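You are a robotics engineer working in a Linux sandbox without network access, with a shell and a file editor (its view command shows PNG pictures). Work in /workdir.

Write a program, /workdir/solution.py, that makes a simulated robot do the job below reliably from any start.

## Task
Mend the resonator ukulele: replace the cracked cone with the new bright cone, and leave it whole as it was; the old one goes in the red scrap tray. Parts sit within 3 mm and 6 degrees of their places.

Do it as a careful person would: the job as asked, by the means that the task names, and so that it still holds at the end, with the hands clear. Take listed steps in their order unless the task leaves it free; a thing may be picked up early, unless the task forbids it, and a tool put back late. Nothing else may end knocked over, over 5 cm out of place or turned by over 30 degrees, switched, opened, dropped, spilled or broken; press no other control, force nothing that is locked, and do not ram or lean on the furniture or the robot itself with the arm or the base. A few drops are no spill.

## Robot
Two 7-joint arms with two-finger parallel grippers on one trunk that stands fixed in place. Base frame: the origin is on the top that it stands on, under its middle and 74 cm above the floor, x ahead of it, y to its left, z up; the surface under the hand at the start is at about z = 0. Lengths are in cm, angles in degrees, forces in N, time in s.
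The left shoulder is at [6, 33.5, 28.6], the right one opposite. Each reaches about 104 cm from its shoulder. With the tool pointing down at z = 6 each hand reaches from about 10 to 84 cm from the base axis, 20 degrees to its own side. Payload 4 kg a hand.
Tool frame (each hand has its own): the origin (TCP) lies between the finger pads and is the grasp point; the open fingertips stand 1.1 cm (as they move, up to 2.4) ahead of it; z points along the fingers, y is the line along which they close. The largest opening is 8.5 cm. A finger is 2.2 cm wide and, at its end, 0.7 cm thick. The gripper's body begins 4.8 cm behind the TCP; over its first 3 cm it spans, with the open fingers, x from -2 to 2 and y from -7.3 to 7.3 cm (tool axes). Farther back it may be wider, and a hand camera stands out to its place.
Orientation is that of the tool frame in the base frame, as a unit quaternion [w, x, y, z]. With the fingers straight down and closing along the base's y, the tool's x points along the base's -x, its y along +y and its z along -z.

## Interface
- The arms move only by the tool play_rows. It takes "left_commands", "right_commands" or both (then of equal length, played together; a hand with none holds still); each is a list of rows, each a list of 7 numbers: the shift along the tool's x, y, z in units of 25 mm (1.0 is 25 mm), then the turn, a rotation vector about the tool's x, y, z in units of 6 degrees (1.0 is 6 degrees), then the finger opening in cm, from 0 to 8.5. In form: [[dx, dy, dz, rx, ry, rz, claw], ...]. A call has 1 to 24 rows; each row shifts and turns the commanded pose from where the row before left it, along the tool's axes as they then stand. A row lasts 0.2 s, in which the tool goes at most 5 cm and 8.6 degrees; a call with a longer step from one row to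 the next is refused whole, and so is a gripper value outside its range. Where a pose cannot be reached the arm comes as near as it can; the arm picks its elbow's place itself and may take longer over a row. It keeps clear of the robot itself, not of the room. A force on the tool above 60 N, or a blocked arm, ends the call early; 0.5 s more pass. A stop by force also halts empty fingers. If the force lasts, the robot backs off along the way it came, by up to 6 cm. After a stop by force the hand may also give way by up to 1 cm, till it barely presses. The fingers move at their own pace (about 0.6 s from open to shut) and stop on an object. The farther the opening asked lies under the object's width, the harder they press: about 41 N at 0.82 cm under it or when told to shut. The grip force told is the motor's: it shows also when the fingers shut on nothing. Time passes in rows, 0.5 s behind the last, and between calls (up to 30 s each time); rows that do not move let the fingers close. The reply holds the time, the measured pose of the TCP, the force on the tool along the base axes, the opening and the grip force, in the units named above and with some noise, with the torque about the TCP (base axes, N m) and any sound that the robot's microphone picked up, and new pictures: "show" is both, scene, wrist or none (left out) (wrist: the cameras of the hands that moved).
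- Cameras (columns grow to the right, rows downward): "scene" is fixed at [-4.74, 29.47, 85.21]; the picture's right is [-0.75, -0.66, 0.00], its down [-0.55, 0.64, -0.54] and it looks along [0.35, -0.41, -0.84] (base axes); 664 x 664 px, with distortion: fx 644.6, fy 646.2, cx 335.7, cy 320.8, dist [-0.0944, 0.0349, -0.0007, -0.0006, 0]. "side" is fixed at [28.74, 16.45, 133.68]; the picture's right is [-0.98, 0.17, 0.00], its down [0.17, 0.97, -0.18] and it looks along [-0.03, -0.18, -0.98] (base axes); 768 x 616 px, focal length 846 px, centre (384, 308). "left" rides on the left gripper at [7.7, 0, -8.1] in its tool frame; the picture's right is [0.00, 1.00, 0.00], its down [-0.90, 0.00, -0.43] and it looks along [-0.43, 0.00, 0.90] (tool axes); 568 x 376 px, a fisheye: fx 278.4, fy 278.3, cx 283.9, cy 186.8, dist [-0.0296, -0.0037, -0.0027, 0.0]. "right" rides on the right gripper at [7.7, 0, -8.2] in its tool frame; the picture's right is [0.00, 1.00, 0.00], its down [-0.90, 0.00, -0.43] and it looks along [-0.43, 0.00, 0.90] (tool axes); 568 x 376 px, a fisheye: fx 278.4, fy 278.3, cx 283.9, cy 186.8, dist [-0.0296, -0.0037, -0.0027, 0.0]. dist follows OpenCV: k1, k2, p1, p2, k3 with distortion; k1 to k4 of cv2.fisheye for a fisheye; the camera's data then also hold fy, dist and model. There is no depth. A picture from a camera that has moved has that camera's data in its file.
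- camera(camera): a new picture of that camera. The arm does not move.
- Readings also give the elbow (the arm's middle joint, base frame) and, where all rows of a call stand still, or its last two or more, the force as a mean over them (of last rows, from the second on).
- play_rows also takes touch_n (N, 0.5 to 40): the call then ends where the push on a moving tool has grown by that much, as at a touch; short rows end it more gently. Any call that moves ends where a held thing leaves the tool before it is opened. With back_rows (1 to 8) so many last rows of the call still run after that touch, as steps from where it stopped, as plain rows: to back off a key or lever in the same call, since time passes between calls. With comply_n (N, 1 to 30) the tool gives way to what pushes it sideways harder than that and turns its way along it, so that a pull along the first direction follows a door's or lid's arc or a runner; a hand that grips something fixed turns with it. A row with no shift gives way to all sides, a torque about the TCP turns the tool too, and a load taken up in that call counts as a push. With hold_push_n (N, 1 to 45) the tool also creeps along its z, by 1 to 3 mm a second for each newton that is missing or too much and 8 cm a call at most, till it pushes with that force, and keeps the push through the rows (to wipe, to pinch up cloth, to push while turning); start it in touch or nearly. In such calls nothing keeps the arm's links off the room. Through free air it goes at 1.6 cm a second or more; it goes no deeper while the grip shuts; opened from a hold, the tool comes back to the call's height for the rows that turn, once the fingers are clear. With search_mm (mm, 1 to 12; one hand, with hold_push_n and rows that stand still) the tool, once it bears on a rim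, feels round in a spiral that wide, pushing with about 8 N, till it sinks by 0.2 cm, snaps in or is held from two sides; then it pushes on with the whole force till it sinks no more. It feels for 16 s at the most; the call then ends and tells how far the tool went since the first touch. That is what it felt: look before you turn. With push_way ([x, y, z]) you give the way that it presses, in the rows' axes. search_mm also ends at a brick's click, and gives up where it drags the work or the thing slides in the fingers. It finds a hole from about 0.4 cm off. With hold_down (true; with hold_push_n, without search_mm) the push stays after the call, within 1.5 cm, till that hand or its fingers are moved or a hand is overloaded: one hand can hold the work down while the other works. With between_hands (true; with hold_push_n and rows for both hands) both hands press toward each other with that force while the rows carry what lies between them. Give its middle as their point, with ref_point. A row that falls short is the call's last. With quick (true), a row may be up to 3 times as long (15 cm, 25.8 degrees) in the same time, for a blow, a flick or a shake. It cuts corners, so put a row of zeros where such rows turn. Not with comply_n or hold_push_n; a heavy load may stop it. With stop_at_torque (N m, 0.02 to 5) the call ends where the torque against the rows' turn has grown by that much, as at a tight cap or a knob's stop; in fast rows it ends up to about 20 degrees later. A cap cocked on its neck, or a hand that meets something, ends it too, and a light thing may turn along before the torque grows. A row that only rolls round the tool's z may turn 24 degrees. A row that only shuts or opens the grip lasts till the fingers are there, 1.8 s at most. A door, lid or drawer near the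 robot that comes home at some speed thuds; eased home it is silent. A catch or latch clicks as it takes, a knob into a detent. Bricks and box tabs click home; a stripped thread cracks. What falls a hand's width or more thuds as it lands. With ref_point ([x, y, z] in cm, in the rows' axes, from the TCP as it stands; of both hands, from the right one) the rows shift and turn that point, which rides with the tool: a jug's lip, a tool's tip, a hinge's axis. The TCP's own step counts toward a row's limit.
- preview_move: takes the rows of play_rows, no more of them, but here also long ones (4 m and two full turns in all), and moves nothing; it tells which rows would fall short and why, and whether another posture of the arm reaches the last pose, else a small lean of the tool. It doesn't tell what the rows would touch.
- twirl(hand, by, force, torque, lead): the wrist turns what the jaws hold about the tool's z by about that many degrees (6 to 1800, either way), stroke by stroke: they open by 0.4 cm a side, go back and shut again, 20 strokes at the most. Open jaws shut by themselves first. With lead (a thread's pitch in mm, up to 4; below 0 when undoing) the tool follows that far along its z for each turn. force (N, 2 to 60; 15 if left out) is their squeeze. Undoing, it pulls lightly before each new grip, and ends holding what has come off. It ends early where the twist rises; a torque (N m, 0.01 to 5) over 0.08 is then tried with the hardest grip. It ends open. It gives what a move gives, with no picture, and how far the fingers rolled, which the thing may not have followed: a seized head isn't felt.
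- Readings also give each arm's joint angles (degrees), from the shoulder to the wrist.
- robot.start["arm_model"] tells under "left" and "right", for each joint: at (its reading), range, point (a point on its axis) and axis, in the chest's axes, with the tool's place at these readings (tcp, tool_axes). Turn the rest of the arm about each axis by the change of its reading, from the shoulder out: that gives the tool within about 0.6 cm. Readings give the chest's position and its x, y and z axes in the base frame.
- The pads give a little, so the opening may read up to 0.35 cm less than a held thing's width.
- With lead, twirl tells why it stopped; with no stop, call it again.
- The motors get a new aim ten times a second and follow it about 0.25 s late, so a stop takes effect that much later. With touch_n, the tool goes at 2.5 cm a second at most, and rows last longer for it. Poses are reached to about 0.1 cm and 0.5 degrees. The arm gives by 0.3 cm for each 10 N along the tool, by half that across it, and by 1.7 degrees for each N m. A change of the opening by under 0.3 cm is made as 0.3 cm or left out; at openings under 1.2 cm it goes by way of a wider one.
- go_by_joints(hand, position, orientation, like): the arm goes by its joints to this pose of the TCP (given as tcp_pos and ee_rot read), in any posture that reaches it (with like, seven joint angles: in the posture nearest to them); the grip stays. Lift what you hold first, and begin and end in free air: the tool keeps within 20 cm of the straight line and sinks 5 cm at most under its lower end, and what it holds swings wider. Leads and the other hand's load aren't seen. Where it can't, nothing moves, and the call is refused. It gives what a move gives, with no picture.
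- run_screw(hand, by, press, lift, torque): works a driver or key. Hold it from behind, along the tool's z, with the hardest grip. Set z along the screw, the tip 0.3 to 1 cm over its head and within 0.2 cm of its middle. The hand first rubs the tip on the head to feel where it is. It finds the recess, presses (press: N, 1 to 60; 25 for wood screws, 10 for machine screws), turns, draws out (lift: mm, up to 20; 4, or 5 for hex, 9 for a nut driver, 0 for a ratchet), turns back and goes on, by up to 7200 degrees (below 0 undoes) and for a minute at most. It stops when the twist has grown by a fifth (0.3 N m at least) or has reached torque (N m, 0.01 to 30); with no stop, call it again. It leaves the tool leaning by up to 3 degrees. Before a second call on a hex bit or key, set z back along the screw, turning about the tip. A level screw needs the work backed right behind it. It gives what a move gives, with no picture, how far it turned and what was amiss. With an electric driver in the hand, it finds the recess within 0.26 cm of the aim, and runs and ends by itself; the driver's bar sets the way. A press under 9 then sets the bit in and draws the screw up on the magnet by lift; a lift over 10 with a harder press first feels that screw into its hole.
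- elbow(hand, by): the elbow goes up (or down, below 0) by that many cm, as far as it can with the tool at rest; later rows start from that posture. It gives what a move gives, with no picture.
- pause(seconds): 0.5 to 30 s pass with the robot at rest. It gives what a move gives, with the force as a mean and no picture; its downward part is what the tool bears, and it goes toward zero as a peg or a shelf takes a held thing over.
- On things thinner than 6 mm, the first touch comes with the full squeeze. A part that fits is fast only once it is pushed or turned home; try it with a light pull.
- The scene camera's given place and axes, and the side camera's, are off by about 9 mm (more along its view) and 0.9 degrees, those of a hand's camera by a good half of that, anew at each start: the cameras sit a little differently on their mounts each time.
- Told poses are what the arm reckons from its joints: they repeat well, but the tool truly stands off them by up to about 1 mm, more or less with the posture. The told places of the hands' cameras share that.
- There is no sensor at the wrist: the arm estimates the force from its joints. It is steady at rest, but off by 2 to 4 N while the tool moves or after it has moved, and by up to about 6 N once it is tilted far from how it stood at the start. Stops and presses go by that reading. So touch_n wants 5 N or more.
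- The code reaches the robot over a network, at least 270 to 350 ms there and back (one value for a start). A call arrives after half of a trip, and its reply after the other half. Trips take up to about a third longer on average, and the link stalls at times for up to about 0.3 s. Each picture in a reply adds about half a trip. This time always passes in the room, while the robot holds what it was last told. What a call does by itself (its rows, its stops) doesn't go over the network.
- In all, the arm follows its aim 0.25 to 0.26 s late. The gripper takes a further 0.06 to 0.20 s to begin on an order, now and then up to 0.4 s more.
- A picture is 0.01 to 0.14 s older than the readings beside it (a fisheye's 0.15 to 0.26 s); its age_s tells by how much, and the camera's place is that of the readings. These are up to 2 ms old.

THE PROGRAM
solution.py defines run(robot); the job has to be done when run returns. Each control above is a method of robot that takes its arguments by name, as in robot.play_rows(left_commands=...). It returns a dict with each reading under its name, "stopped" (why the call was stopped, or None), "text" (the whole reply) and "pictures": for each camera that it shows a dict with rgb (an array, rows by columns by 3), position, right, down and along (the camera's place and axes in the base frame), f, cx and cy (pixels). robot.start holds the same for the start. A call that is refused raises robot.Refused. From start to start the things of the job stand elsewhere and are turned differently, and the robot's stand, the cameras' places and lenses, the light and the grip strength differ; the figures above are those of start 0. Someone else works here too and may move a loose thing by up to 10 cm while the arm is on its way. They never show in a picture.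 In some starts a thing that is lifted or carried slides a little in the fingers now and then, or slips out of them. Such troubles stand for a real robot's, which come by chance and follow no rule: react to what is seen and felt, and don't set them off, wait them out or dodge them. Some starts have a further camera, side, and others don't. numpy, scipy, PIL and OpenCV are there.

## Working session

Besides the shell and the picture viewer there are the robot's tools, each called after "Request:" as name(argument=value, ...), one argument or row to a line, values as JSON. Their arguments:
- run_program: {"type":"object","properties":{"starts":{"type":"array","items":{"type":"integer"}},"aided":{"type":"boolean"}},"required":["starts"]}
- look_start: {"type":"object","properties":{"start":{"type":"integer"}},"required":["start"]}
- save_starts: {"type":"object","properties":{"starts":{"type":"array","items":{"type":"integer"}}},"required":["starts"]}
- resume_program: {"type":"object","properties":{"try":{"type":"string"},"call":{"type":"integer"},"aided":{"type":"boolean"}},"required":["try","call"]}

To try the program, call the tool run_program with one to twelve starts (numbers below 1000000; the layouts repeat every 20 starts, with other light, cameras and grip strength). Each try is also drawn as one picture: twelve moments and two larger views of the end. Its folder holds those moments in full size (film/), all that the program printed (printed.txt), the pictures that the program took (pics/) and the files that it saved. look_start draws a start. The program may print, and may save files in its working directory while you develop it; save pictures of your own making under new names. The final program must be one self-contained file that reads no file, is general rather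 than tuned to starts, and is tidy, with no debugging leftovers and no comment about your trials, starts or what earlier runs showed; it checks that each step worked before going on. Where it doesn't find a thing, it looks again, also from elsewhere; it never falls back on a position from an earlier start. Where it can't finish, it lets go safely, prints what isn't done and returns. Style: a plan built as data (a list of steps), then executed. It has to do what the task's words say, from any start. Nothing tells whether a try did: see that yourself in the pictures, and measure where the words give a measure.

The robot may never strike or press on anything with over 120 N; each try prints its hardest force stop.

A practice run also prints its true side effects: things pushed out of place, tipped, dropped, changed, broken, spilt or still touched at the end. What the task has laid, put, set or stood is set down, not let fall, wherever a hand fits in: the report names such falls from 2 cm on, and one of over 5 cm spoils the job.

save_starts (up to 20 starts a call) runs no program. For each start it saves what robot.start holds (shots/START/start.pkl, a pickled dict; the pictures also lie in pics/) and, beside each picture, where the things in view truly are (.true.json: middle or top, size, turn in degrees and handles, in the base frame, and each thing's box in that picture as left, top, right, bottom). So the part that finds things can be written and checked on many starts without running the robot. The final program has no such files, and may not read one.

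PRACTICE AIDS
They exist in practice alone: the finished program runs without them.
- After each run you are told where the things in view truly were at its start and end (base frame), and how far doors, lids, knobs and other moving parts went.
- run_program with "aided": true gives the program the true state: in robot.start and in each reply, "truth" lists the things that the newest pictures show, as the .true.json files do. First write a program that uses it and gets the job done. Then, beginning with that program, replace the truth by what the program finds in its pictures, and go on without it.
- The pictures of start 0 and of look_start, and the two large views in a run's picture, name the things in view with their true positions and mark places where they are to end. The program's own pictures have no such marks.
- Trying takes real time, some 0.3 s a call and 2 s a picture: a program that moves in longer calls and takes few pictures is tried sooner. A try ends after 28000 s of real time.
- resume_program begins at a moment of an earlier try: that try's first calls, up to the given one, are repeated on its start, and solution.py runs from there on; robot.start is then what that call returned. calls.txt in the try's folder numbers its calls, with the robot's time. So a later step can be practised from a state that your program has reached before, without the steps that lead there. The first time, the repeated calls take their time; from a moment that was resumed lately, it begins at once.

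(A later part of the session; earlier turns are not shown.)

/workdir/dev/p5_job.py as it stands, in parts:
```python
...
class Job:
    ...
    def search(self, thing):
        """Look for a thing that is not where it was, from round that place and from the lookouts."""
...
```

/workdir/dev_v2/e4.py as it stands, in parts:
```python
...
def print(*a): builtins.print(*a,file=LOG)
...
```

```bash
cd /workdir; cat > tmp/an.py <<'E'
import re,sys,glob,numpy as np
for d in sorted(glob.glob('runs/'+sys.argv[1])):
    out=[]
    for l in open(d+'/log.txt'):
        l=re.sub(r' +',' ',l.strip());keep=False
        m=re.search(r'err \[([^]]*)\]',l)
        if m:
            e=np.abs(np.array(m.group(1).split(),float));keep=e[:2].max()>(.45 if 'tray' in l else .22) or e[2]>.33
        if re.search(r'HIGH|SEARCH|PULL_FREE|TURN_OVER|PRINT setback|not done|False|Traceback|thud|stops so far|limit',l) and 'rise' not in l: keep=True
        if 'None' in l and 'ukulele' not in l: keep=True
        if 'left the tool' in l: keep=True;l=l[:14]+' LEFT TOOL '+l[-22:]
        if keep: out.append(re.sub(r'\[[\d. ]{14,}\] err','err',l)[:150])
    if out: print('==',d[5:]);print('\n'.join(out[:int(sys.argv[2]) if len(sys.argv)>2 else 10]))
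E
python3 tmp/an.py '026_*' 12 | grep -v "no hand can"
```

```text
== 026_start106
[ 10 26.9] find cover plate [0] [29.66 -4.1 4.15] tilt 0.0 yaw -0.2 err [-0.14 0.4 -1.3 ] true tilt 0 yaw 0 0.9s
[ 18 42.6] find cover plate [1] [29.85 -4.14 4.19] tilt 0.0 yaw -0.2 err [ 0.05 0.36 -1.26] true tilt 0 yaw 0 0.1s
[ 18 42.6] find cover plate [2] [29.92 -4.21 4.08] tilt 0.0 yaw -0.3 err [ 0.12 0.29 -1.37] true tilt 0 yaw 0 0.4s
[ 18 42.6] find cover plate [3] [30.07 -4.35 4.2 ] tilt 0.0 yaw -0.2 err [ 0.27 0.15 -1.25] true tilt 0 yaw 0 0.1s
[ 18 42.6] find cover plate [4] [30.07 -4.6 4.19] tilt 0.0 yaw -0.2 err [ 0.27 -0.1 -1.26] true tilt 0 yaw 0 0.5s
[ 27 64.0] find cover plate [5] [30.08 -3.63 4.94] tilt 0.0 yaw 0.1 err [ 0.28 0.87 -0.51] true tilt 0 yaw 0 0.8s
[ 35 80.6] find cover plate [6] [30.09 -3.65 5. ] tilt 0.0 yaw 0.0 err [ 0.29 0.85 -0.45] true tilt 0 yaw 0 0.1s
[ 35 80.6] find cover plate [7] [30.07 -3.7 5.05] tilt 0.0 yaw 0.0 err [ 0.27 0.8 -0.4 ] true tilt 0 yaw 0 0.1s
[ 35 80.6] find cover plate [8] [29.46 -3.74 4.96] tilt 0.0 yaw 0.0 err [-0.34 0.76 -0.49] true tilt 0 yaw 0 0.1s
[ 35 80.6] find cover plate [9] [29.07 -4.23 5.05] tilt 0.0 yaw 0.0 err [-0.73 0.27 -0.4 ] true tilt 0 yaw 0 0.6s
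[ 58 136.5] te LEFT TOOL ne'] [44.6 37.44 8.93]
[ 58 136.5] PRINT setback (lift off the cover plate): the cover plate slipped out of the fingers
== 026_start112
[ 10 26.7] find cover plate [0] [39.8 -4.99 5.98] tilt 0.0 yaw 0.1 err [-0. -0.49 0.53] true tilt 0 yaw 0 0.8s
[ 18 42.1] find cover plate [1] [39.85 -4.89 6.04] tilt 0.0 yaw 0.1 err [ 0.05 -0.39 0.59] true tilt 0 yaw 0 0.2s
[ 18 42.1] find cover plate [2] [39.84 -4.78 6.01] tilt 0.0 yaw 0.1 err [ 0.04 -0.28 0.56] true tilt 0 yaw 0 0.2s
[ 18 42.1] find cover plate [3] [39.67 -4.68 5.95] tilt 0.0 yaw 0.1 err [-0.13 -0.18 0.5 ] true tilt 0 yaw 0 0.2s
[ 18 42.1] find cover plate [4] [39.68 -4.48 5.99] tilt 0.0 yaw 0.1 err [-0.12 0.02 0.54] true tilt 0 yaw 0 0.1s
[ 27 62.0] find cover plate [5] [39.8 -4.85 5.36] tilt 0.0 yaw -0.5 err [ 0. -0.35 -0.09] true tilt 0 yaw 0 0.1s
[ 35 77.3] find cover plate [6] [40.1 -4.73 5.44] tilt 0.0 yaw -0.5 err [ 0.3 -0.23 -0.01] true tilt 0 yaw 0 0.3s
[ 35 77.3] find cover plate [7] [40.16 -4.72 5.39] tilt 0.0 yaw -0.5 err [ 0.36 -0.22 -0.06] true tilt 0 yaw 0 0.3s
[ 35 77.3] find cover plate [8] [40.13 -4.52 5.38] tilt 0.0 yaw -0.5 err [ 0.33 -0.02 -0.07] true tilt 0 yaw 0 0.4s
[ 35 77.3] find cover plate [9] [40.06 -4.22 5.41] tilt 0.0 yaw -0.5 err [ 0.26 0.28 -0.04] true tilt 0 yaw 0 0.2s
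[178 336.0] te LEFT TOOL '] [25.32 -1.84 12.51]
[178 336.0] PRINT setback (set the biscuit on the cone): the biscuit slipped out of the fingers
== 026_start114
[ 10 28.0] find cover plate [0] [35.54 -9.76 5.62] tilt 0.0 yaw -0.2 err [ 0.74 -0.26 0.17] true tilt 0 yaw 0 0.7s
[ 18 43.3] find cover plate [1] [35.51 -9.7 5.5 ] tilt 0.0 yaw -0.1 err [ 0.71 -0.2 0.05] true tilt 0 yaw 0 0.1s
[ 18 43.3] find cover plate [2] [35.45 -9.65 5.54] tilt 0.0 yaw -0.1 err [ 0.65 -0.15 0.09] true tilt 0 yaw 0 0.1s
[ 18 43.3] find cover plate [3] [ 35.12 -10. 5.48] tilt 0.0 yaw -0.1 err [ 0.32 -0.5 0.03] true tilt 0 yaw 0 0.1s
[ 18 43.3] find cover plate [4] [34.68 -9.98 5.49] tilt 0.0 yaw -0.1 err [-0.12 -0.48 0.04] true tilt 0 yaw 0 0.1s
[ 27 62.7] find cover plate [5] [34.5 -9.27 4.89] tilt 0.0 yaw -0.1 err [-0.3 0.23 -0.56] true tilt 0 yaw 0 0.1s
[ 35 78.9] find cover plate [6] [34.49 -9.37 5.1 ] tilt 0.0 yaw -0.2 err [-0.31 0.13 -0.35] true tilt 0 yaw 0 0.1s
[ 35 78.9] find cover plate [7] [34.47 -9.45 5.21] tilt 0.0 yaw -0.1 err [-0.33 0.05 -0.24] true tilt 0 yaw 0 0.1s
[ 35 78.9] find cover plate [8] [34.56 -9.66 5.08] tilt 0.0 yaw -0.2 err [-0.24 -0.16 -0.37] true tilt 0 yaw 0 0.1s
[ 35 78.9] find cover plate [9] [34.79 -9.76 5.16] tilt 0.0 yaw -0.2 err [-0.01 -0.26 -0.29] true tilt 0 yaw 0 0.1s
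== 026_start115
[ 7 11.8] find cover plate [0] [39.45 -5.04 5.37] tilt 0.0 yaw -0.3 err [-0.35 -0.54 -0.08] true tilt 0 yaw 0 0.8s
[ 15 27.6] find cover plate [1] [39.41 -4.79 5.29] tilt 0.0 yaw -0.3 err [-0.39 -0.29 -0.16] true tilt 0 yaw 0 0.1s
[ 15 27.6] find cover plate [2] [39.34 -4.77 5.36] tilt 0.0 yaw -0.3 err [-0.46 -0.27 -0.09] true tilt 0 yaw 0 0.1s
[ 15 27.6] find cover plate [3] [39.3 -4.42 5.2 ] tilt 0.0 yaw -0.3 err [-0.5 0.08 -0.25] true tilt 0 yaw 0 0.1s
[ 15 27.6] find cover plate [4] [39.5 -4.08 5.27] tilt 0.0 yaw -0.3 err [-0.3 0.42 -0.18] true tilt 0 yaw 0 0.5s
[ 24 48.7] find cover plate [5] [40.32 -4.42 5. ] tilt 0.0 yaw -0.2 err [ 0.52 0.08 -0.45] true tilt 0 yaw 0 0.1s
[ 32 64.7] find cover plate [6] [40.4 -4.34 4.96] tilt 0.0 yaw -0.2 err [ 0.6 0.16 -0.49] true tilt 0 yaw 0 0.1s
[ 32 64.7] find cover plate [7] [40.4 -4.33 4.98] tilt 0.0 yaw -0.1 err [ 0.6 0.17 -0.47] true tilt 0 yaw 0 0.1s
[ 32 64.7] find cover plate [8] [40.13 -3.92 4.96] tilt 0.0 yaw -0.2 err [ 0.33 0.58 -0.49] true tilt 0 yaw 0 0.1s
[ 32 64.7] find cover plate [9] [39.67 -3.79 4.95] tilt 0.0 yaw -0.2 err [-0.13 0.71 -0.5 ] true tilt 0 yaw 0 0.2s
== 026_start116
[ 28 62.0] find cover plate [5] [39.9 -4.24 5.28] tilt 0.0 yaw -0.6 err [ 0.1 0.26 -0.17] true tilt 0 yaw 0 0.1s
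[ 36 77.2] find cover plate [6] [40.07 -4.12 5.25] tilt 0.0 yaw -0.6 err [ 0.27 0.38 -0.2 ] true tilt 0 yaw 0 0.1s
[ 36 77.2] find cover plate [7] [40.08 -4.14 5.27] tilt 0.0 yaw -0.6 err [ 0.28 0.36 -0.18] true tilt 0 yaw 0 0.1s
[ 36 77.2] find cover plate [8] [39.64 -4.1 5.23] tilt 0.0 yaw -0.6 err [-0.16 0.4 -0.22] true tilt 0 yaw 0 0.1s
[ 36 77.2] find cover plate [9] [39.4 -4.24 5.21] tilt 0.0 yaw -0.6 err [-0.4 0.26 -0.24] true tilt 0 yaw 0 0.2s
== 026_start117
[ 7 12.2] find cover plate [0] [40.11 -4.33 4.72] tilt 0.0 yaw 0.4 err [ 0.31 0.17 -0.73] true tilt 0 yaw 0 0.8s
[ 15 27.9] find cover plate [1] [40.1 -4.54 4.6 ] tilt 0.0 yaw 0.4 err [ 0.3 -0.04 -0.85] true tilt 0 yaw 0 0.1s
[ 15 27.9] find cover plate [2] [40.14 -4.57 4.52] tilt 0.0 yaw 0.4 err [ 0.34 -0.07 -0.93] true tilt 0 yaw 0 0.1s
[ 15 27.9] find cover plate [3] [39.93 -4.7 4.65] tilt 0.0 yaw 0.4 err [ 0.13 -0.2 -0.8 ] true tilt 0 yaw 0 0.1s
[ 15 27.9] find cover plate [4] [39.69 -4.78 4.59] tilt 0.0 yaw 0.4 err [-0.11 -0.28 -0.86] true tilt 0 yaw 0 0.1s
[ 24 48.1] find cover plate [5] [39.97 -5.3 5.41] tilt 0.0 yaw -0.2 err [ 0.17 -0.8 -0.04] true tilt 0 yaw 0 0.1s
[ 32 64.0] find cover plate [6] [40.06 -5.17 5.37] tilt 0.0 yaw -0.2 err [ 0.26 -0.67 -0.08] true tilt 0 yaw 0 0.2s
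[ 32 64.0] find cover plate [7] [40.08 -5.17 5.36] tilt 0.0 yaw -0.3 err [ 0.28 -0.67 -0.09] true tilt 0 yaw 0 0.1s
[ 32 64.0] find cover plate [8] [40.43 -4.83 5.38] tilt 0.0 yaw -0.3 err [ 0.63 -0.33 -0.07] true tilt 0 yaw 0 0.1s
[ 32 64.0] find cover plate [9] [40.45 -4.25 5.37] tilt 0.0 yaw -0.3 err [ 0.65 0.25 -0.08] true tilt 0 yaw 0 0.5s
== 026_start118
[ 10 26.9] find cover plate [0] [39.33 -4.19 6.12] tilt 0.0 yaw 0.5 err [-0.47 0.31 0.67] true tilt 0 yaw 0 0.7s
[ 18 42.6] find cover plate [1] [39.34 -4.3 6.06] tilt 0.0 yaw 0.5 err [-0.46 0.2 0.61] true tilt 0 yaw 0 0.2s
[ 18 42.6] find cover plate [2] [39.4 -4.28 6. ] tilt 0.0 yaw 0.5 err [-0.4 0.22 0.55] true tilt 0 yaw 0 0.1s
[ 18 42.6] find cover plate [3] [39.59 -4. 6.09] tilt 0.0 yaw 0.5 err [-0.21 0.5 0.64] true tilt 0 yaw 0 0.1s
[ 18 42.6] find cover plate [4] [39.99 -4.04 6.03] tilt 0.0 yaw 0.5 err [0.19 0.46 0.58] true tilt 0 yaw 0 0.1s
[ 27 62.6] find cover plate [5] [40.85 -4.06 4.13] tilt 0.0 yaw 0.6 err [ 1.05 0.44 -1.32] true tilt 0 yaw 0 0.8s
[ 35 79.0] find cover plate [6] [40.62 -4.15 4.22] tilt 0.0 yaw 0.6 err [ 0.82 0.35 -1.23] true tilt 0 yaw 0 0.5s
[ 35 79.0] find cover plate [7] [40.51 -4.17 4.26] tilt 0.0 yaw 0.6 err [ 0.71 0.33 -1.19] true tilt 0 yaw 0 0.4s
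[ 35 79.0] find cover plate [8] [40.13 -3.66 4.18] tilt 0.0 yaw 0.6 err [ 0.33 0.84 -1.27] true tilt 0 yaw 0 0.5s
[ 35 79.0] find cover plate [9] [39.37 -3.76 4.23] tilt 0.0 yaw 0.6 err [-0.43 0.74 -1.22] true tilt 0 yaw 0 0.6s
== 026_start119
[ 13 31.1] find cover plate [0] [38.81 -4.66 5.77] tilt 0.0 yaw -0.3 err [-0.99 -0.16 0.32] true tilt 0 yaw 0 0.8s
[ 21 47.2] find cover plate [1] [39.02 -4.58 5.86] tilt 0.0 yaw -0.4 err [-0.78 -0.08 0.41] true tilt 0 yaw 0 0.1s
[ 21 47.2] find cover plate [2] [38.98 -4.56 5.85] tilt 0.0 yaw -0.3 err [-0.82 -0.06 0.4 ] true tilt 0 yaw 0 0.1s
[ 21 47.2] find cover plate [3] [39.23 -4.02 5.84] tilt 0.0 yaw -0.3 err [-0.57 0.48 0.39] true tilt 0 yaw 0 0.1s
[ 21 47.2] find cover plate [4] [39.75 -3.77 5.87] tilt 0.0 yaw -0.3 err [-0.05 0.73 0.42] true tilt 0 yaw 0 0.6s
[ 30 68.6] find cover plate [5] [39.45 -4.92 5.69] tilt 0.0 yaw -0.8 err [-0.35 -0.42 0.24] true tilt 0 yaw 0 0.3s
[ 38 84.6] find cover plate [6] [39.72 -4.89 5.82] tilt 0.0 yaw -0.8 err [-0.08 -0.39 0.37] true tilt 0 yaw 0 0.1s
[ 38 84.6] find cover plate [7] [39.83 -4.89 5.86] tilt 0.0 yaw -0.8 err [ 0.03 -0.39 0.41] true tilt 0 yaw 0 0.1s
[ 38 84.6] find cover plate [8] [39.96 -4.84 5.77] tilt 0.0 yaw -0.8 err [ 0.16 -0.34 0.32] true tilt 0 yaw 0 0.1s
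[ 38 84.6] find cover plate [9] [40.15 -4.53 5.84] tilt 0.0 yaw -0.8 err [ 0.35 -0.03 0.39] true tilt 0 yaw 0 0.1s
== 026_start120
[ 7 12.0] find cover plate [0] [40.17 -4.15 4.6 ] tilt 0.0 yaw 0.3 err [ 0.37 0.35 -0.85] true tilt 0 yaw 0 0.7s
[ 15 27.6] find cover plate [1] [40.33 -4.29 4.64] tilt 0.0 yaw 0.3 err [ 0.53 0.21 -0.81] true tilt 0 yaw 0 0.1s
[ 15 27.6] find cover plate [2] [40.41 -4.35 4.56] tilt 0.0 yaw 0.3 err [ 0.61 0.15 -0.89] true tilt 0 yaw 0 0.1s
[ 15 27.6] find cover plate [3] [40.31 -4.68 4.65] tilt 0.0 yaw 0.3 err [ 0.51 -0.18 -0.8 ] true tilt 0 yaw 0 0.1s
[ 15 27.6] find cover plate [4] [40.06 -4.99 4.64] tilt 0.0 yaw 0.3 err [ 0.26 -0.49 -0.81] true tilt 0 yaw 0 0.1s
== 026_start121
[ 8 14.7] find cover plate [0] [39.66 -9.84 6.01] tilt 0.0 yaw -0.6 err [-0.14 -0.34 0.56] true tilt 0 yaw 0 0.7s
[ 16 30.2] find cover plate [1] [39.71 -9.65 5.91] tilt 0.0 yaw -0.5 err [-0.09 -0.15 0.46] true tilt 0 yaw 0 0.1s
[ 16 30.2] find cover plate [2] [39.66 -9.58 5.98] tilt 0.0 yaw -0.6 err [-0.14 -0.08 0.53] true tilt 0 yaw 0 0.1s
[ 16 30.2] find cover plate [3] [39.74 -9.5 5.92] tilt 0.0 yaw -0.5 err [-0.06 0. 0.47] true tilt 0 yaw 0 0.1s
[ 16 30.2] find cover plate [4] [39.82 -9.38 5.94] tilt 0.0 yaw -0.5 err [0.02 0.12 0.49] true tilt 0 yaw 0 0.1s
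[ 33 66.2] find cover plate [6] [39.96 -9.23 5.49] tilt 0.0 yaw -0.3 err [0.16 0.27 0.04] true tilt 0 yaw 0 0.3s
[ 33 66.2] find cover plate [7] [39.98 -9.23 5.5 ] tilt 0.0 yaw -0.3 err [0.18 0.27 0.05] true tilt 0 yaw 0 0.3s
[ 33 66.2] find cover plate [8] [39.64 -9.25 5.49] tilt 0.0 yaw -0.3 err [-0.16 0.25 0.04] true tilt 0 yaw 0 0.2s
[ 33 66.2] find cover plate [9] [39.46 -9.42 5.5 ] tilt 0.0 yaw -0.3 err [-0.34 0.08 0.05] true tilt 0 yaw 0 0.1s
== 026_start122
[ 14 32.1] find cover plate [0] [33.89 -9.88 6.5 ] tilt 0.0 yaw -0.7 err [-0.91 -0.38 1.05] true tilt 0 yaw 0 0.8s
[ 22 47.5] find cover plate [1] [34.07 -9.92 6.62] tilt 0.0 yaw -0.6 err [-0.73 -0.42 1.17] true tilt 0 yaw 0 0.2s
[ 22 47.5] find cover plate [2] [34.05 -9.99 6.5 ] tilt 0.0 yaw -0.6 err [-0.75 -0.49 1.05] true tilt 0 yaw 0 0.5s
[ 22 47.5] find cover plate [3] [34.07 -9.35 6.67] tilt 0.0 yaw -0.6 err [-0.73 0.15 1.22] true tilt 0 yaw 0 0.1s
[ 22 47.5] find cover plate [4] [34.4 -8.8 6.61] tilt 0.0 yaw -0.6 err [-0.4 0.7 1.16] true tilt 0 yaw 0 0.6s
[ 31 69.9] find cover plate [5] [35.13 -9.59 6.29] tilt 0.0 yaw 0.1 err [ 0.33 -0.09 0.84] true tilt 0 yaw 0 0.1s
[ 39 85.9] find cover plate [6] [34.95 -9.51 6.17] tilt 0.0 yaw 0.1 err [ 0.15 -0.01 0.72] true tilt 0 yaw 0 0.2s
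[ 39 85.9] find cover plate [7] [34.91 -9.49 6.19] tilt 0.0 yaw 0.1 err [0.11 0.01 0.74] true tilt 0 yaw 0 0.2s
[ 39 85.9] find cover plate [8] [34.96 -9.43 6.19] tilt 0.0 yaw 0.1 err [0.16 0.07 0.74] true tilt 0 yaw 0 0.1s
[ 39 85.9] find cover plate [9] [34.85 -9.38 6.17] tilt 0.0 yaw 0.1 err [0.05 0.12 0.72] true tilt 0 yaw 0 0.1s
== 026_start123
[ 8 13.8] find cover plate [0] [40.71 -4.16 4.73] tilt 0.0 yaw 0.1 err [ 0.91 0.34 -0.72] true tilt 0 yaw 0 0.7s
[ 16 29.6] find cover plate [1] [40.82 -4.18 4.72] tilt 0.0 yaw 0.1 err [ 1.02 0.32 -0.73] true tilt 0 yaw 0 0.2s
[ 16 29.6] find cover plate [2] [40.83 -4.17 4.68] tilt 0.0 yaw 0.1 err [ 1.03 0.33 -0.77] true tilt 0 yaw 0 0.1s
[ 16 29.6] find cover plate [3] [40.68 -4.93 4.7 ] tilt 0.0 yaw 0.1 err [ 0.88 -0.43 -0.75] true tilt 0 yaw 0 0.5s
[ 16 29.6] find cover plate [4] [40.07 -5.41 4.65] tilt 0.0 yaw 0.1 err [ 0.27 -0.91 -0.8 ] true tilt 0 yaw 0 0.5s
[ 25 50.5] find cover plate [5] [40.21 -4.55 5.38] tilt 0.0 yaw 0.1 err [ 0.41 -0.05 -0.07] true tilt 0 yaw 0 0.1s
[ 33 66.2] find cover plate [6] [40.29 -4.47 5.41] tilt 0.0 yaw 0.1 err [ 0.49 0.03 -0.04] true tilt 0 yaw 0 0.1s
[ 33 66.2] find cover plate [7] [40.31 -4.46 5.42] tilt 0.0 yaw 0.1 err [ 0.51 0.04 -0.03] true tilt 0 yaw 0 0.1s
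[ 33 66.2] find cover plate [8] [40.2 -4.05 5.4 ] tilt 0.0 yaw 0.1 err [ 0.4 0.45 -0.05] true tilt 0 yaw 0 0.1s
[ 33 66.2] find cover plate [9] [39.8 -3.84 5.43] tilt 0.0 yaw 0.1 err [ 0. 0.66 -0.02] true tilt 0 yaw 0 0.5s
```

```bash
cd /workdir && cat build.sh && wc -l dev/p*.py solution.py && cat tmp/an.py
```

```text
#!/bin/bash
cd /workdir/dev
cat p1_head.py p2_things.py p3_view.py p2_arm.py p4_bench.py p5_job.py $@ > ../solution.py
python3 -m py_compile ../solution.py && wc -l ../solution.py
   125 dev/p1_head.py
   220 dev/p2_arm.py
   151 dev/p2_things.py
   334 dev/p3_view.py
   117 dev/p4_bench.py
   489 dev/p5_job.py
  1436 solution.py
  2872 total
import re,sys,glob,numpy as np
for d in sorted(glob.glob('runs/'+sys.argv[1])):
    out=[]
    for l in open(d+'/log.txt'):
        l=re.sub(r' +',' ',l.strip());keep=False
        m=re.search(r'err \[([^]]*)\]',l)
        if m:
            e=np.abs(np.array(m.group(1).split(),float));keep=e[:2].max()>(.45 if 'tray' in l else .22) or e[2]>.33
        if re.search(r'HIGH|SEARCH|PULL_FREE|TURN_OVER|PRINT setback|not done|False|Traceback|thud|stops so far|limit',l) and 'rise' not in l: keep=True
        if 'None' in l and 'ukulele' not in l: keep=True
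        if 'left the tool' in l: keep=True;l=l[:14]+' LEFT TOOL '+l[-22:]
        if keep: out.append(re.sub(r'\[[\d. ]{14,}\] err','err',l)[:150])
    if out: print('==',d[5:]);print('\n'.join(out[:int(sys.argv[2]) if len(sys.argv)>2 else 10]))
```

```bash
cd /workdir && cat dev/p1_head.py dev/p2_things.py
```

```text
"""Replace the cracked cone of a resonator ukulele with the bright one.

The cover plate and the bridge biscuit are lifted off and set aside, the cracked cone goes into
the red tray, and the bright cone, the biscuit and the plate are stacked back into the well.
Lengths are in cm and angles in degrees, in the robot's base frame unless said otherwise.
"""
from collections import Counter, namedtuple
from dataclasses import dataclass, replace
from functools import cached_property
from itertools import product

import cv2
import numpy as np
from scipy import ndimage
from scipy.spatial.transform import Rotation

UP = np.array([0.0, 0.0, 1.0])
HANDS = ("left", "right")


class Trouble(Exception):
    """A step did not work out; the message tells why."""


class Unseated(Trouble):
    """A part that an earlier step put in is not in its seat."""

    def __init__(self, part):
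        super().__init__(f"the {part.name} does not sit in its place")
        self.part = part


# ------------------------------------------------------------------------------------ poses

def turn(axis, degrees):
    return Rotation.from_euler(axis, degrees, degrees=True).as_matrix()


def unit(v):
    return v / (np.linalg.norm(v, axis=-1, keepdims=True) + 1e-12)


def flat_length(v):
    return np.hypot(v[..., 0], v[..., 1])


def ramp(value, low, high):
    return np.clip((value - low) / (high - low), 0.0, 1.0)


def wrap(degrees, period=360.0):
    return (degrees + period / 2) % period - period / 2


def tilt_onto(axis):
    """The smallest rotation that takes the vertical to this axis."""
    about = np.cross(UP, axis)
    return Rotation.from_rotvec(unit(about) * np.arctan2(np.linalg.norm(about), axis[2])).as_matrix()


class Pose:
    """A position and a rotation matrix."""

    def __init__(self, p, R=np.eye(3)):
        self.p, self.R = np.array(p, float), np.array(R, float)

    def __mul__(self, other):
        return Pose(self(other.p), self.R @ other.R)

    def __call__(self, points):
        return np.asarray(points) @ self.R.T + self.p

    def inverse(self):
        return Pose(-self.p @ self.R, self.R.T)

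    def shifted(self, by):
        return Pose(self.p + by, self.R)

    def at_height(self, z):
        return Pose([*self.p[:2], z], self.R)

    def nudged(self, x):
        """Shifted by x[:3] and turned by the rotation vector x[3:6], both along its own axes."""
        return self * Pose(x[:3], Rotation.from_rotvec(x[3:6]).as_matrix())

    def spun(self, degrees):
        return Pose(self.p, self.R @ turn("z", degrees))

    def backed(self, distance):
        return Pose(self.p - distance * self.R[:, 2], self.R)

    def toward(self, other, share):
        rest = Rotation.from_matrix(self.R.T @ other.R).as_rotvec()
        return Pose(self.p + share * (other.p - self.p), self.R @ Rotation.from_rotvec(share * rest).as_matrix())

    def gap(self, other):
        """Distance and angle to another pose."""
        angle = Rotation.from_matrix(self.R.T @ other.R).magnitude()
        return np.linalg.norm(self.p - other.p), np.degrees(angle)

    def near(self, other, distance):
        """Whether another pose lies within the distance, where ten degrees count as 1 cm."""
        return np.dot(self.gap(other), (1.0, 0.1)) < distance

    @property
    def tilt(self):
        return np.degrees(np.arccos(np.clip(self.R[2, 2], -1, 1)))

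    @property
    def yaw(self):
        level = tilt_onto(self.R[:, 2]).T @ self.R
        return np.degrees(np.arctan2(level[1, 0], level[0, 0]))


def level(x, y, z, yaw=0.0):
    return Pose([x, y, z], turn("z", yaw))


def hand_down(p, yaw=0.0):
    """The tool pointing down; at yaw 0 the jaws close along y and the camera stands toward -x."""
    return Pose(p, turn("z", yaw) @ turn("y", 180))


def hand_yaw(R):
    return np.degrees(np.arctan2(-R[..., 0, 1], R[..., 1, 1]))


# ----------------------------------------------------------------------------------- things
# Each thing has its origin under its middle, at its foot. The ukulele's lies under the well, with
# y along the neck; the strap of the cover and the saddle of the biscuit run along x.

BODY_TOP = 5.9
WELL_FLOOR = 3.4
WELL_RADIUS = 7.72
TRAY_FLOOR = 0.4

# Colours against the cover's metal: ln(R/G), ln(G/B), leeway of these, least and most brightness.
COLOURS = {
    "metal": (-0.02, -0.04, 0.15, 0.26, 9.0),
    "tarnish": (0.21, 0.24, 0.15, 0.10, 0.60),
    "red": (0.86, 0.05, 0.24, 0.15, 9.0),
    "wood": (0.42, 0.15, 0.23, 0.15, 9.0),
    "black": (0.02, -0.02, 0.14, 0.0, 0.34),
    "grey": (0.02, -0.02, 0.14, 0.0, 0.50),
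    "yellow": (0.18, 0.34, 0.17, 0.30, 9.0),
}


def circle(radius, z=0.0, count=24, arc=(0, 360)):
    angles = np.radians(np.linspace(*arc, count, endpoint=False) + (arc[1] - arc[0]) / count / 2)
    return np.c_[radius * np.cos(angles), radius * np.sin(angles), np.full(count, z)]


def oblong(half_x, half_y, z=0.0):
    return np.array([(half_x, half_y, z), (-half_x, half_y, z), (-half_x, -half_y, z), (half_x, -half_y, z)])


def wall(points, normals, foot, top, tone):
    """The upper and lower edges of an upright wall.

    A row holds a point, the normals of the two faces that meet there, and whether the inner side
    looks brighter (1), darker (-1) or either (0). An edge shows where just one face is in sight.
    """
    ones = np.ones((len(points), 1))
    return np.vstack([np.c_[points[:, :2], z * ones, normals, face * UP * ones, tone * ones]
                      for z, face in ((top, 1), (foot, -1))])


def drum(radius, foot, top, tone=0, count=72):
    return wall(circle(radius, 0, count), circle(1, 0, count), foot, top, tone)


def side(a, b, foot, top, tone=0, count=8):
    """A straight wall from a to b, with the thing to its left."""
    points = np.linspace(a, b, 2 * count + 1)[1::2]
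    return wall(points, np.tile(unit(np.array([b[1] - a[1], a[0] - b[0], 0.0])), (count, 1)), foot, top, tone)


def block(half_x, half_y, foot, top, tone=0, counts=(10, 10)):
    corners = oblong(half_x, half_y)
    return np.vstack([side(corners[k - 1], corners[k], foot, top, tone, counts[k % 2]) for k in range(4)])


@dataclass(frozen=True, eq=False)
class Thing:
    name: str
    radius: float
    height: float
    patches: list                       # (colour, points, weight); a weight below 0 means any other colour
    outlines: list                      # groups of edges, each of which has to be seen
    highest: float = 0                  # its foot lies no higher than this
    steepest: float = 0                 # and it tilts no more than this
    period: float = 0                   # it looks the same after this turn; 0 if it is round
    dots: np.ndarray = None
    width: float = 0                    # between the fingers
    opening: float = 0                  # of the jaws, before and after
    grip: float = 0                     # height of the TCP over its foot


def cone(name, colour, tone):
    return Thing(
        name, 7.55, 3.1,
        [(colour, np.vstack([circle(7.0, 0.3), circle(4.5, 1.3, 12)]), 1.0), (colour, circle(8.1), -1.0),
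         (colour, np.vstack([circle(1.6, 3.0, 8), circle(2.3, 2.1, 8)]), 0.4)],
        [drum(7.56, 0.0, 0.03, tone, 90), np.vstack([drum(1.9, 3.03, 3.03, 0, 20), drum(1.28, 2.95, 2.95, 0, 14)])],
        highest=8, steepest=45, width=3.81, opening=6.0, grip=4.45)


CRACKED = cone("cracked cone", "tarnish", 0)
BRIGHT = cone("bright cone", "metal", 1)
HOLES = [(4.0, 0), (4.7, -5), (4.7, 5), (5.4, -9), (5.4, 0), (5.4, 9), (6.1, -4), (6.1, 4), (6.8, 0)]
COVER = Thing(
    "cover plate", 8.6, 3.9,
    [("metal", np.vstack([circle(8.0, 0.8), circle(3.4, 1.7, 8)]), 1.0), ("metal", circle(9.2, 0.6), -0.8),
     ("metal", np.linspace((-2.4, 0, 3.9), (2.4, 0, 3.9), 7), 0.2)],
    [drum(8.6, 0.67, 0.7, 1),
     np.vstack([drum(2.86, 1.82, 1.82, -1, 32),
                side((-2.5, -0.9), (2.5, -0.9), 3.6, 3.8, 0, 14), side((2.5, 0.9), (-2.5, 0.9), 3.6, 3.8, 0, 14)])],
    highest=9, steepest=45, period=180,
    dots=np.array([turn("z", 22.5 + 45 * k + a) @ (r, 0, 2.485 - 0.223 * r) for k in range(8) for r, a in HOLES]),
    width=1.8, opening=4.0, grip=4.5)
BISCUIT = Thing(
    "biscuit", 2.2, 2.2,
    [("grey", np.vstack([circle(1.6, 1.2, 6, (30, 150)), circle(1.6, 1.2, 6, (210, 330))]), 1.0),
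     ("black", circle(3.0, 0.8, 16), -0.5), ("yellow", np.linspace((-1.6, 0, 2.0), (1.6, 0, 2.0), 7), 0.8)],
    [drum(2.19, 0.41, 1.18, -1, 48), np.vstack([block(1.9, 0.205, foot, 2.1, 1, (3, 12)) for foot in (1.35, 2.1)])],
    highest=8, steepest=35, period=180, width=0.41, opening=3.0, grip=3.8)
# The biscuit lying on its saddle, described with its peg upward.
UPTURNED = Thing(
    "upturned biscuit", 2.2, 2.2,
    [("black", np.vstack([circle(1.7, 1.8, 16), circle(0.6, 2.2, 4)]), 1.0), ("black", circle(3.0, 1.4, 16), -1.0),
     ("black", circle(0.1, 2.2, 3), 0.3)],
    [drum(2.19, 1.02, 1.79, -1, 48), drum(1.15, 2.15, 2.15, 0, 16)],
    highest=7, steepest=50, width=4.4, opening=6.4, grip=2.9)
OTHER_SIDE = {BISCUIT: UPTURNED, UPTURNED: BISCUIT}
TRAY = Thing(
    "red tray", 9.25, 2.0,
    [("red", block(8.4, 8.4, 1.2, 1.2, counts=(4, 4))[:, :3], 1.0),
     ("red", block(10.4, 10.4, 1.2, 1.2, counts=(4, 4))[:, :3], -1.0)],
    [block(9.28, 9.28, 0.25, 1.85, counts=(20, 20))], period=90)
UKULELE = Thing(
    "ukulele", 10.3, 6.7,
    [("wood", circle(9.5, 6, 20, (115, 425)), 1.0), ("wood", circle(7.0, 6), -0.7),
     ("wood", np.vstack([oblong(5.5, 1.8, 6), oblong(3.0, 3.6, 6)]) + (0, 12.8, 0), 0.5)],
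    [drum(WELL_RADIUS, 5.82, 5.82, -1, 90),
     np.vstack([side((2.34, 10.5), (1.78, 38), 6.4, 6.4, 0, 20), side((-1.78, 38), (-2.34, 10.5), 6.4, 6.4, 0, 20)]
               + [side(*[(3.64 * k + 0.46 * way, 11.4), (4.15 * k + 0.46 * way, 14.6)][::way], 5.95, 5.95, -1, 6)
                  for k in (-1, 1) for way in (-1, 1)])],
    period=360)
# With its cover on, the well's rim is hidden.
WHOLE_UKULELE = replace(UKULELE, outlines=[drum(8.6, 6.07, 6.1, 1), UKULELE.outlines[1]])

# The height of a part's foot when it sits in the ukulele, how far it sinks into that seat, and
# the part that has to be in before it.
Seat = namedtuple("Seat", "height sink base")
SEATS = {CRACKED: Seat(WELL_FLOOR, 2.6, None), BRIGHT: Seat(WELL_FLOOR, 2.6, None),
         BISCUIT: Seat(6.1, 0.4, BRIGHT), COVER: Seat(5.4, 0.6, BISCUIT)}


def off_body(local):
    """Distance outside the body's outline, for points in the ukulele's frame."""
    return np.minimum(flat_length(local) - UKULELE.radius, flat_length(local - (0, 12, 0)) - 7.0)


def from_neck(local):
    """The way from the neck's middle line to each point."""
    return (local - np.clip(local, (0, 15, 0), (0, 46, 0))) * (1, 1, 0)


def off_neck(local):
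    return flat_length(from_neck(local)) - 2.8


def off_wood(local):
    """Distance outside the ukulele's top, which has the well as a hole."""
    return np.maximum(np.minimum(off_body(local), off_neck(local)), WELL_RADIUS - flat_length(local))
```

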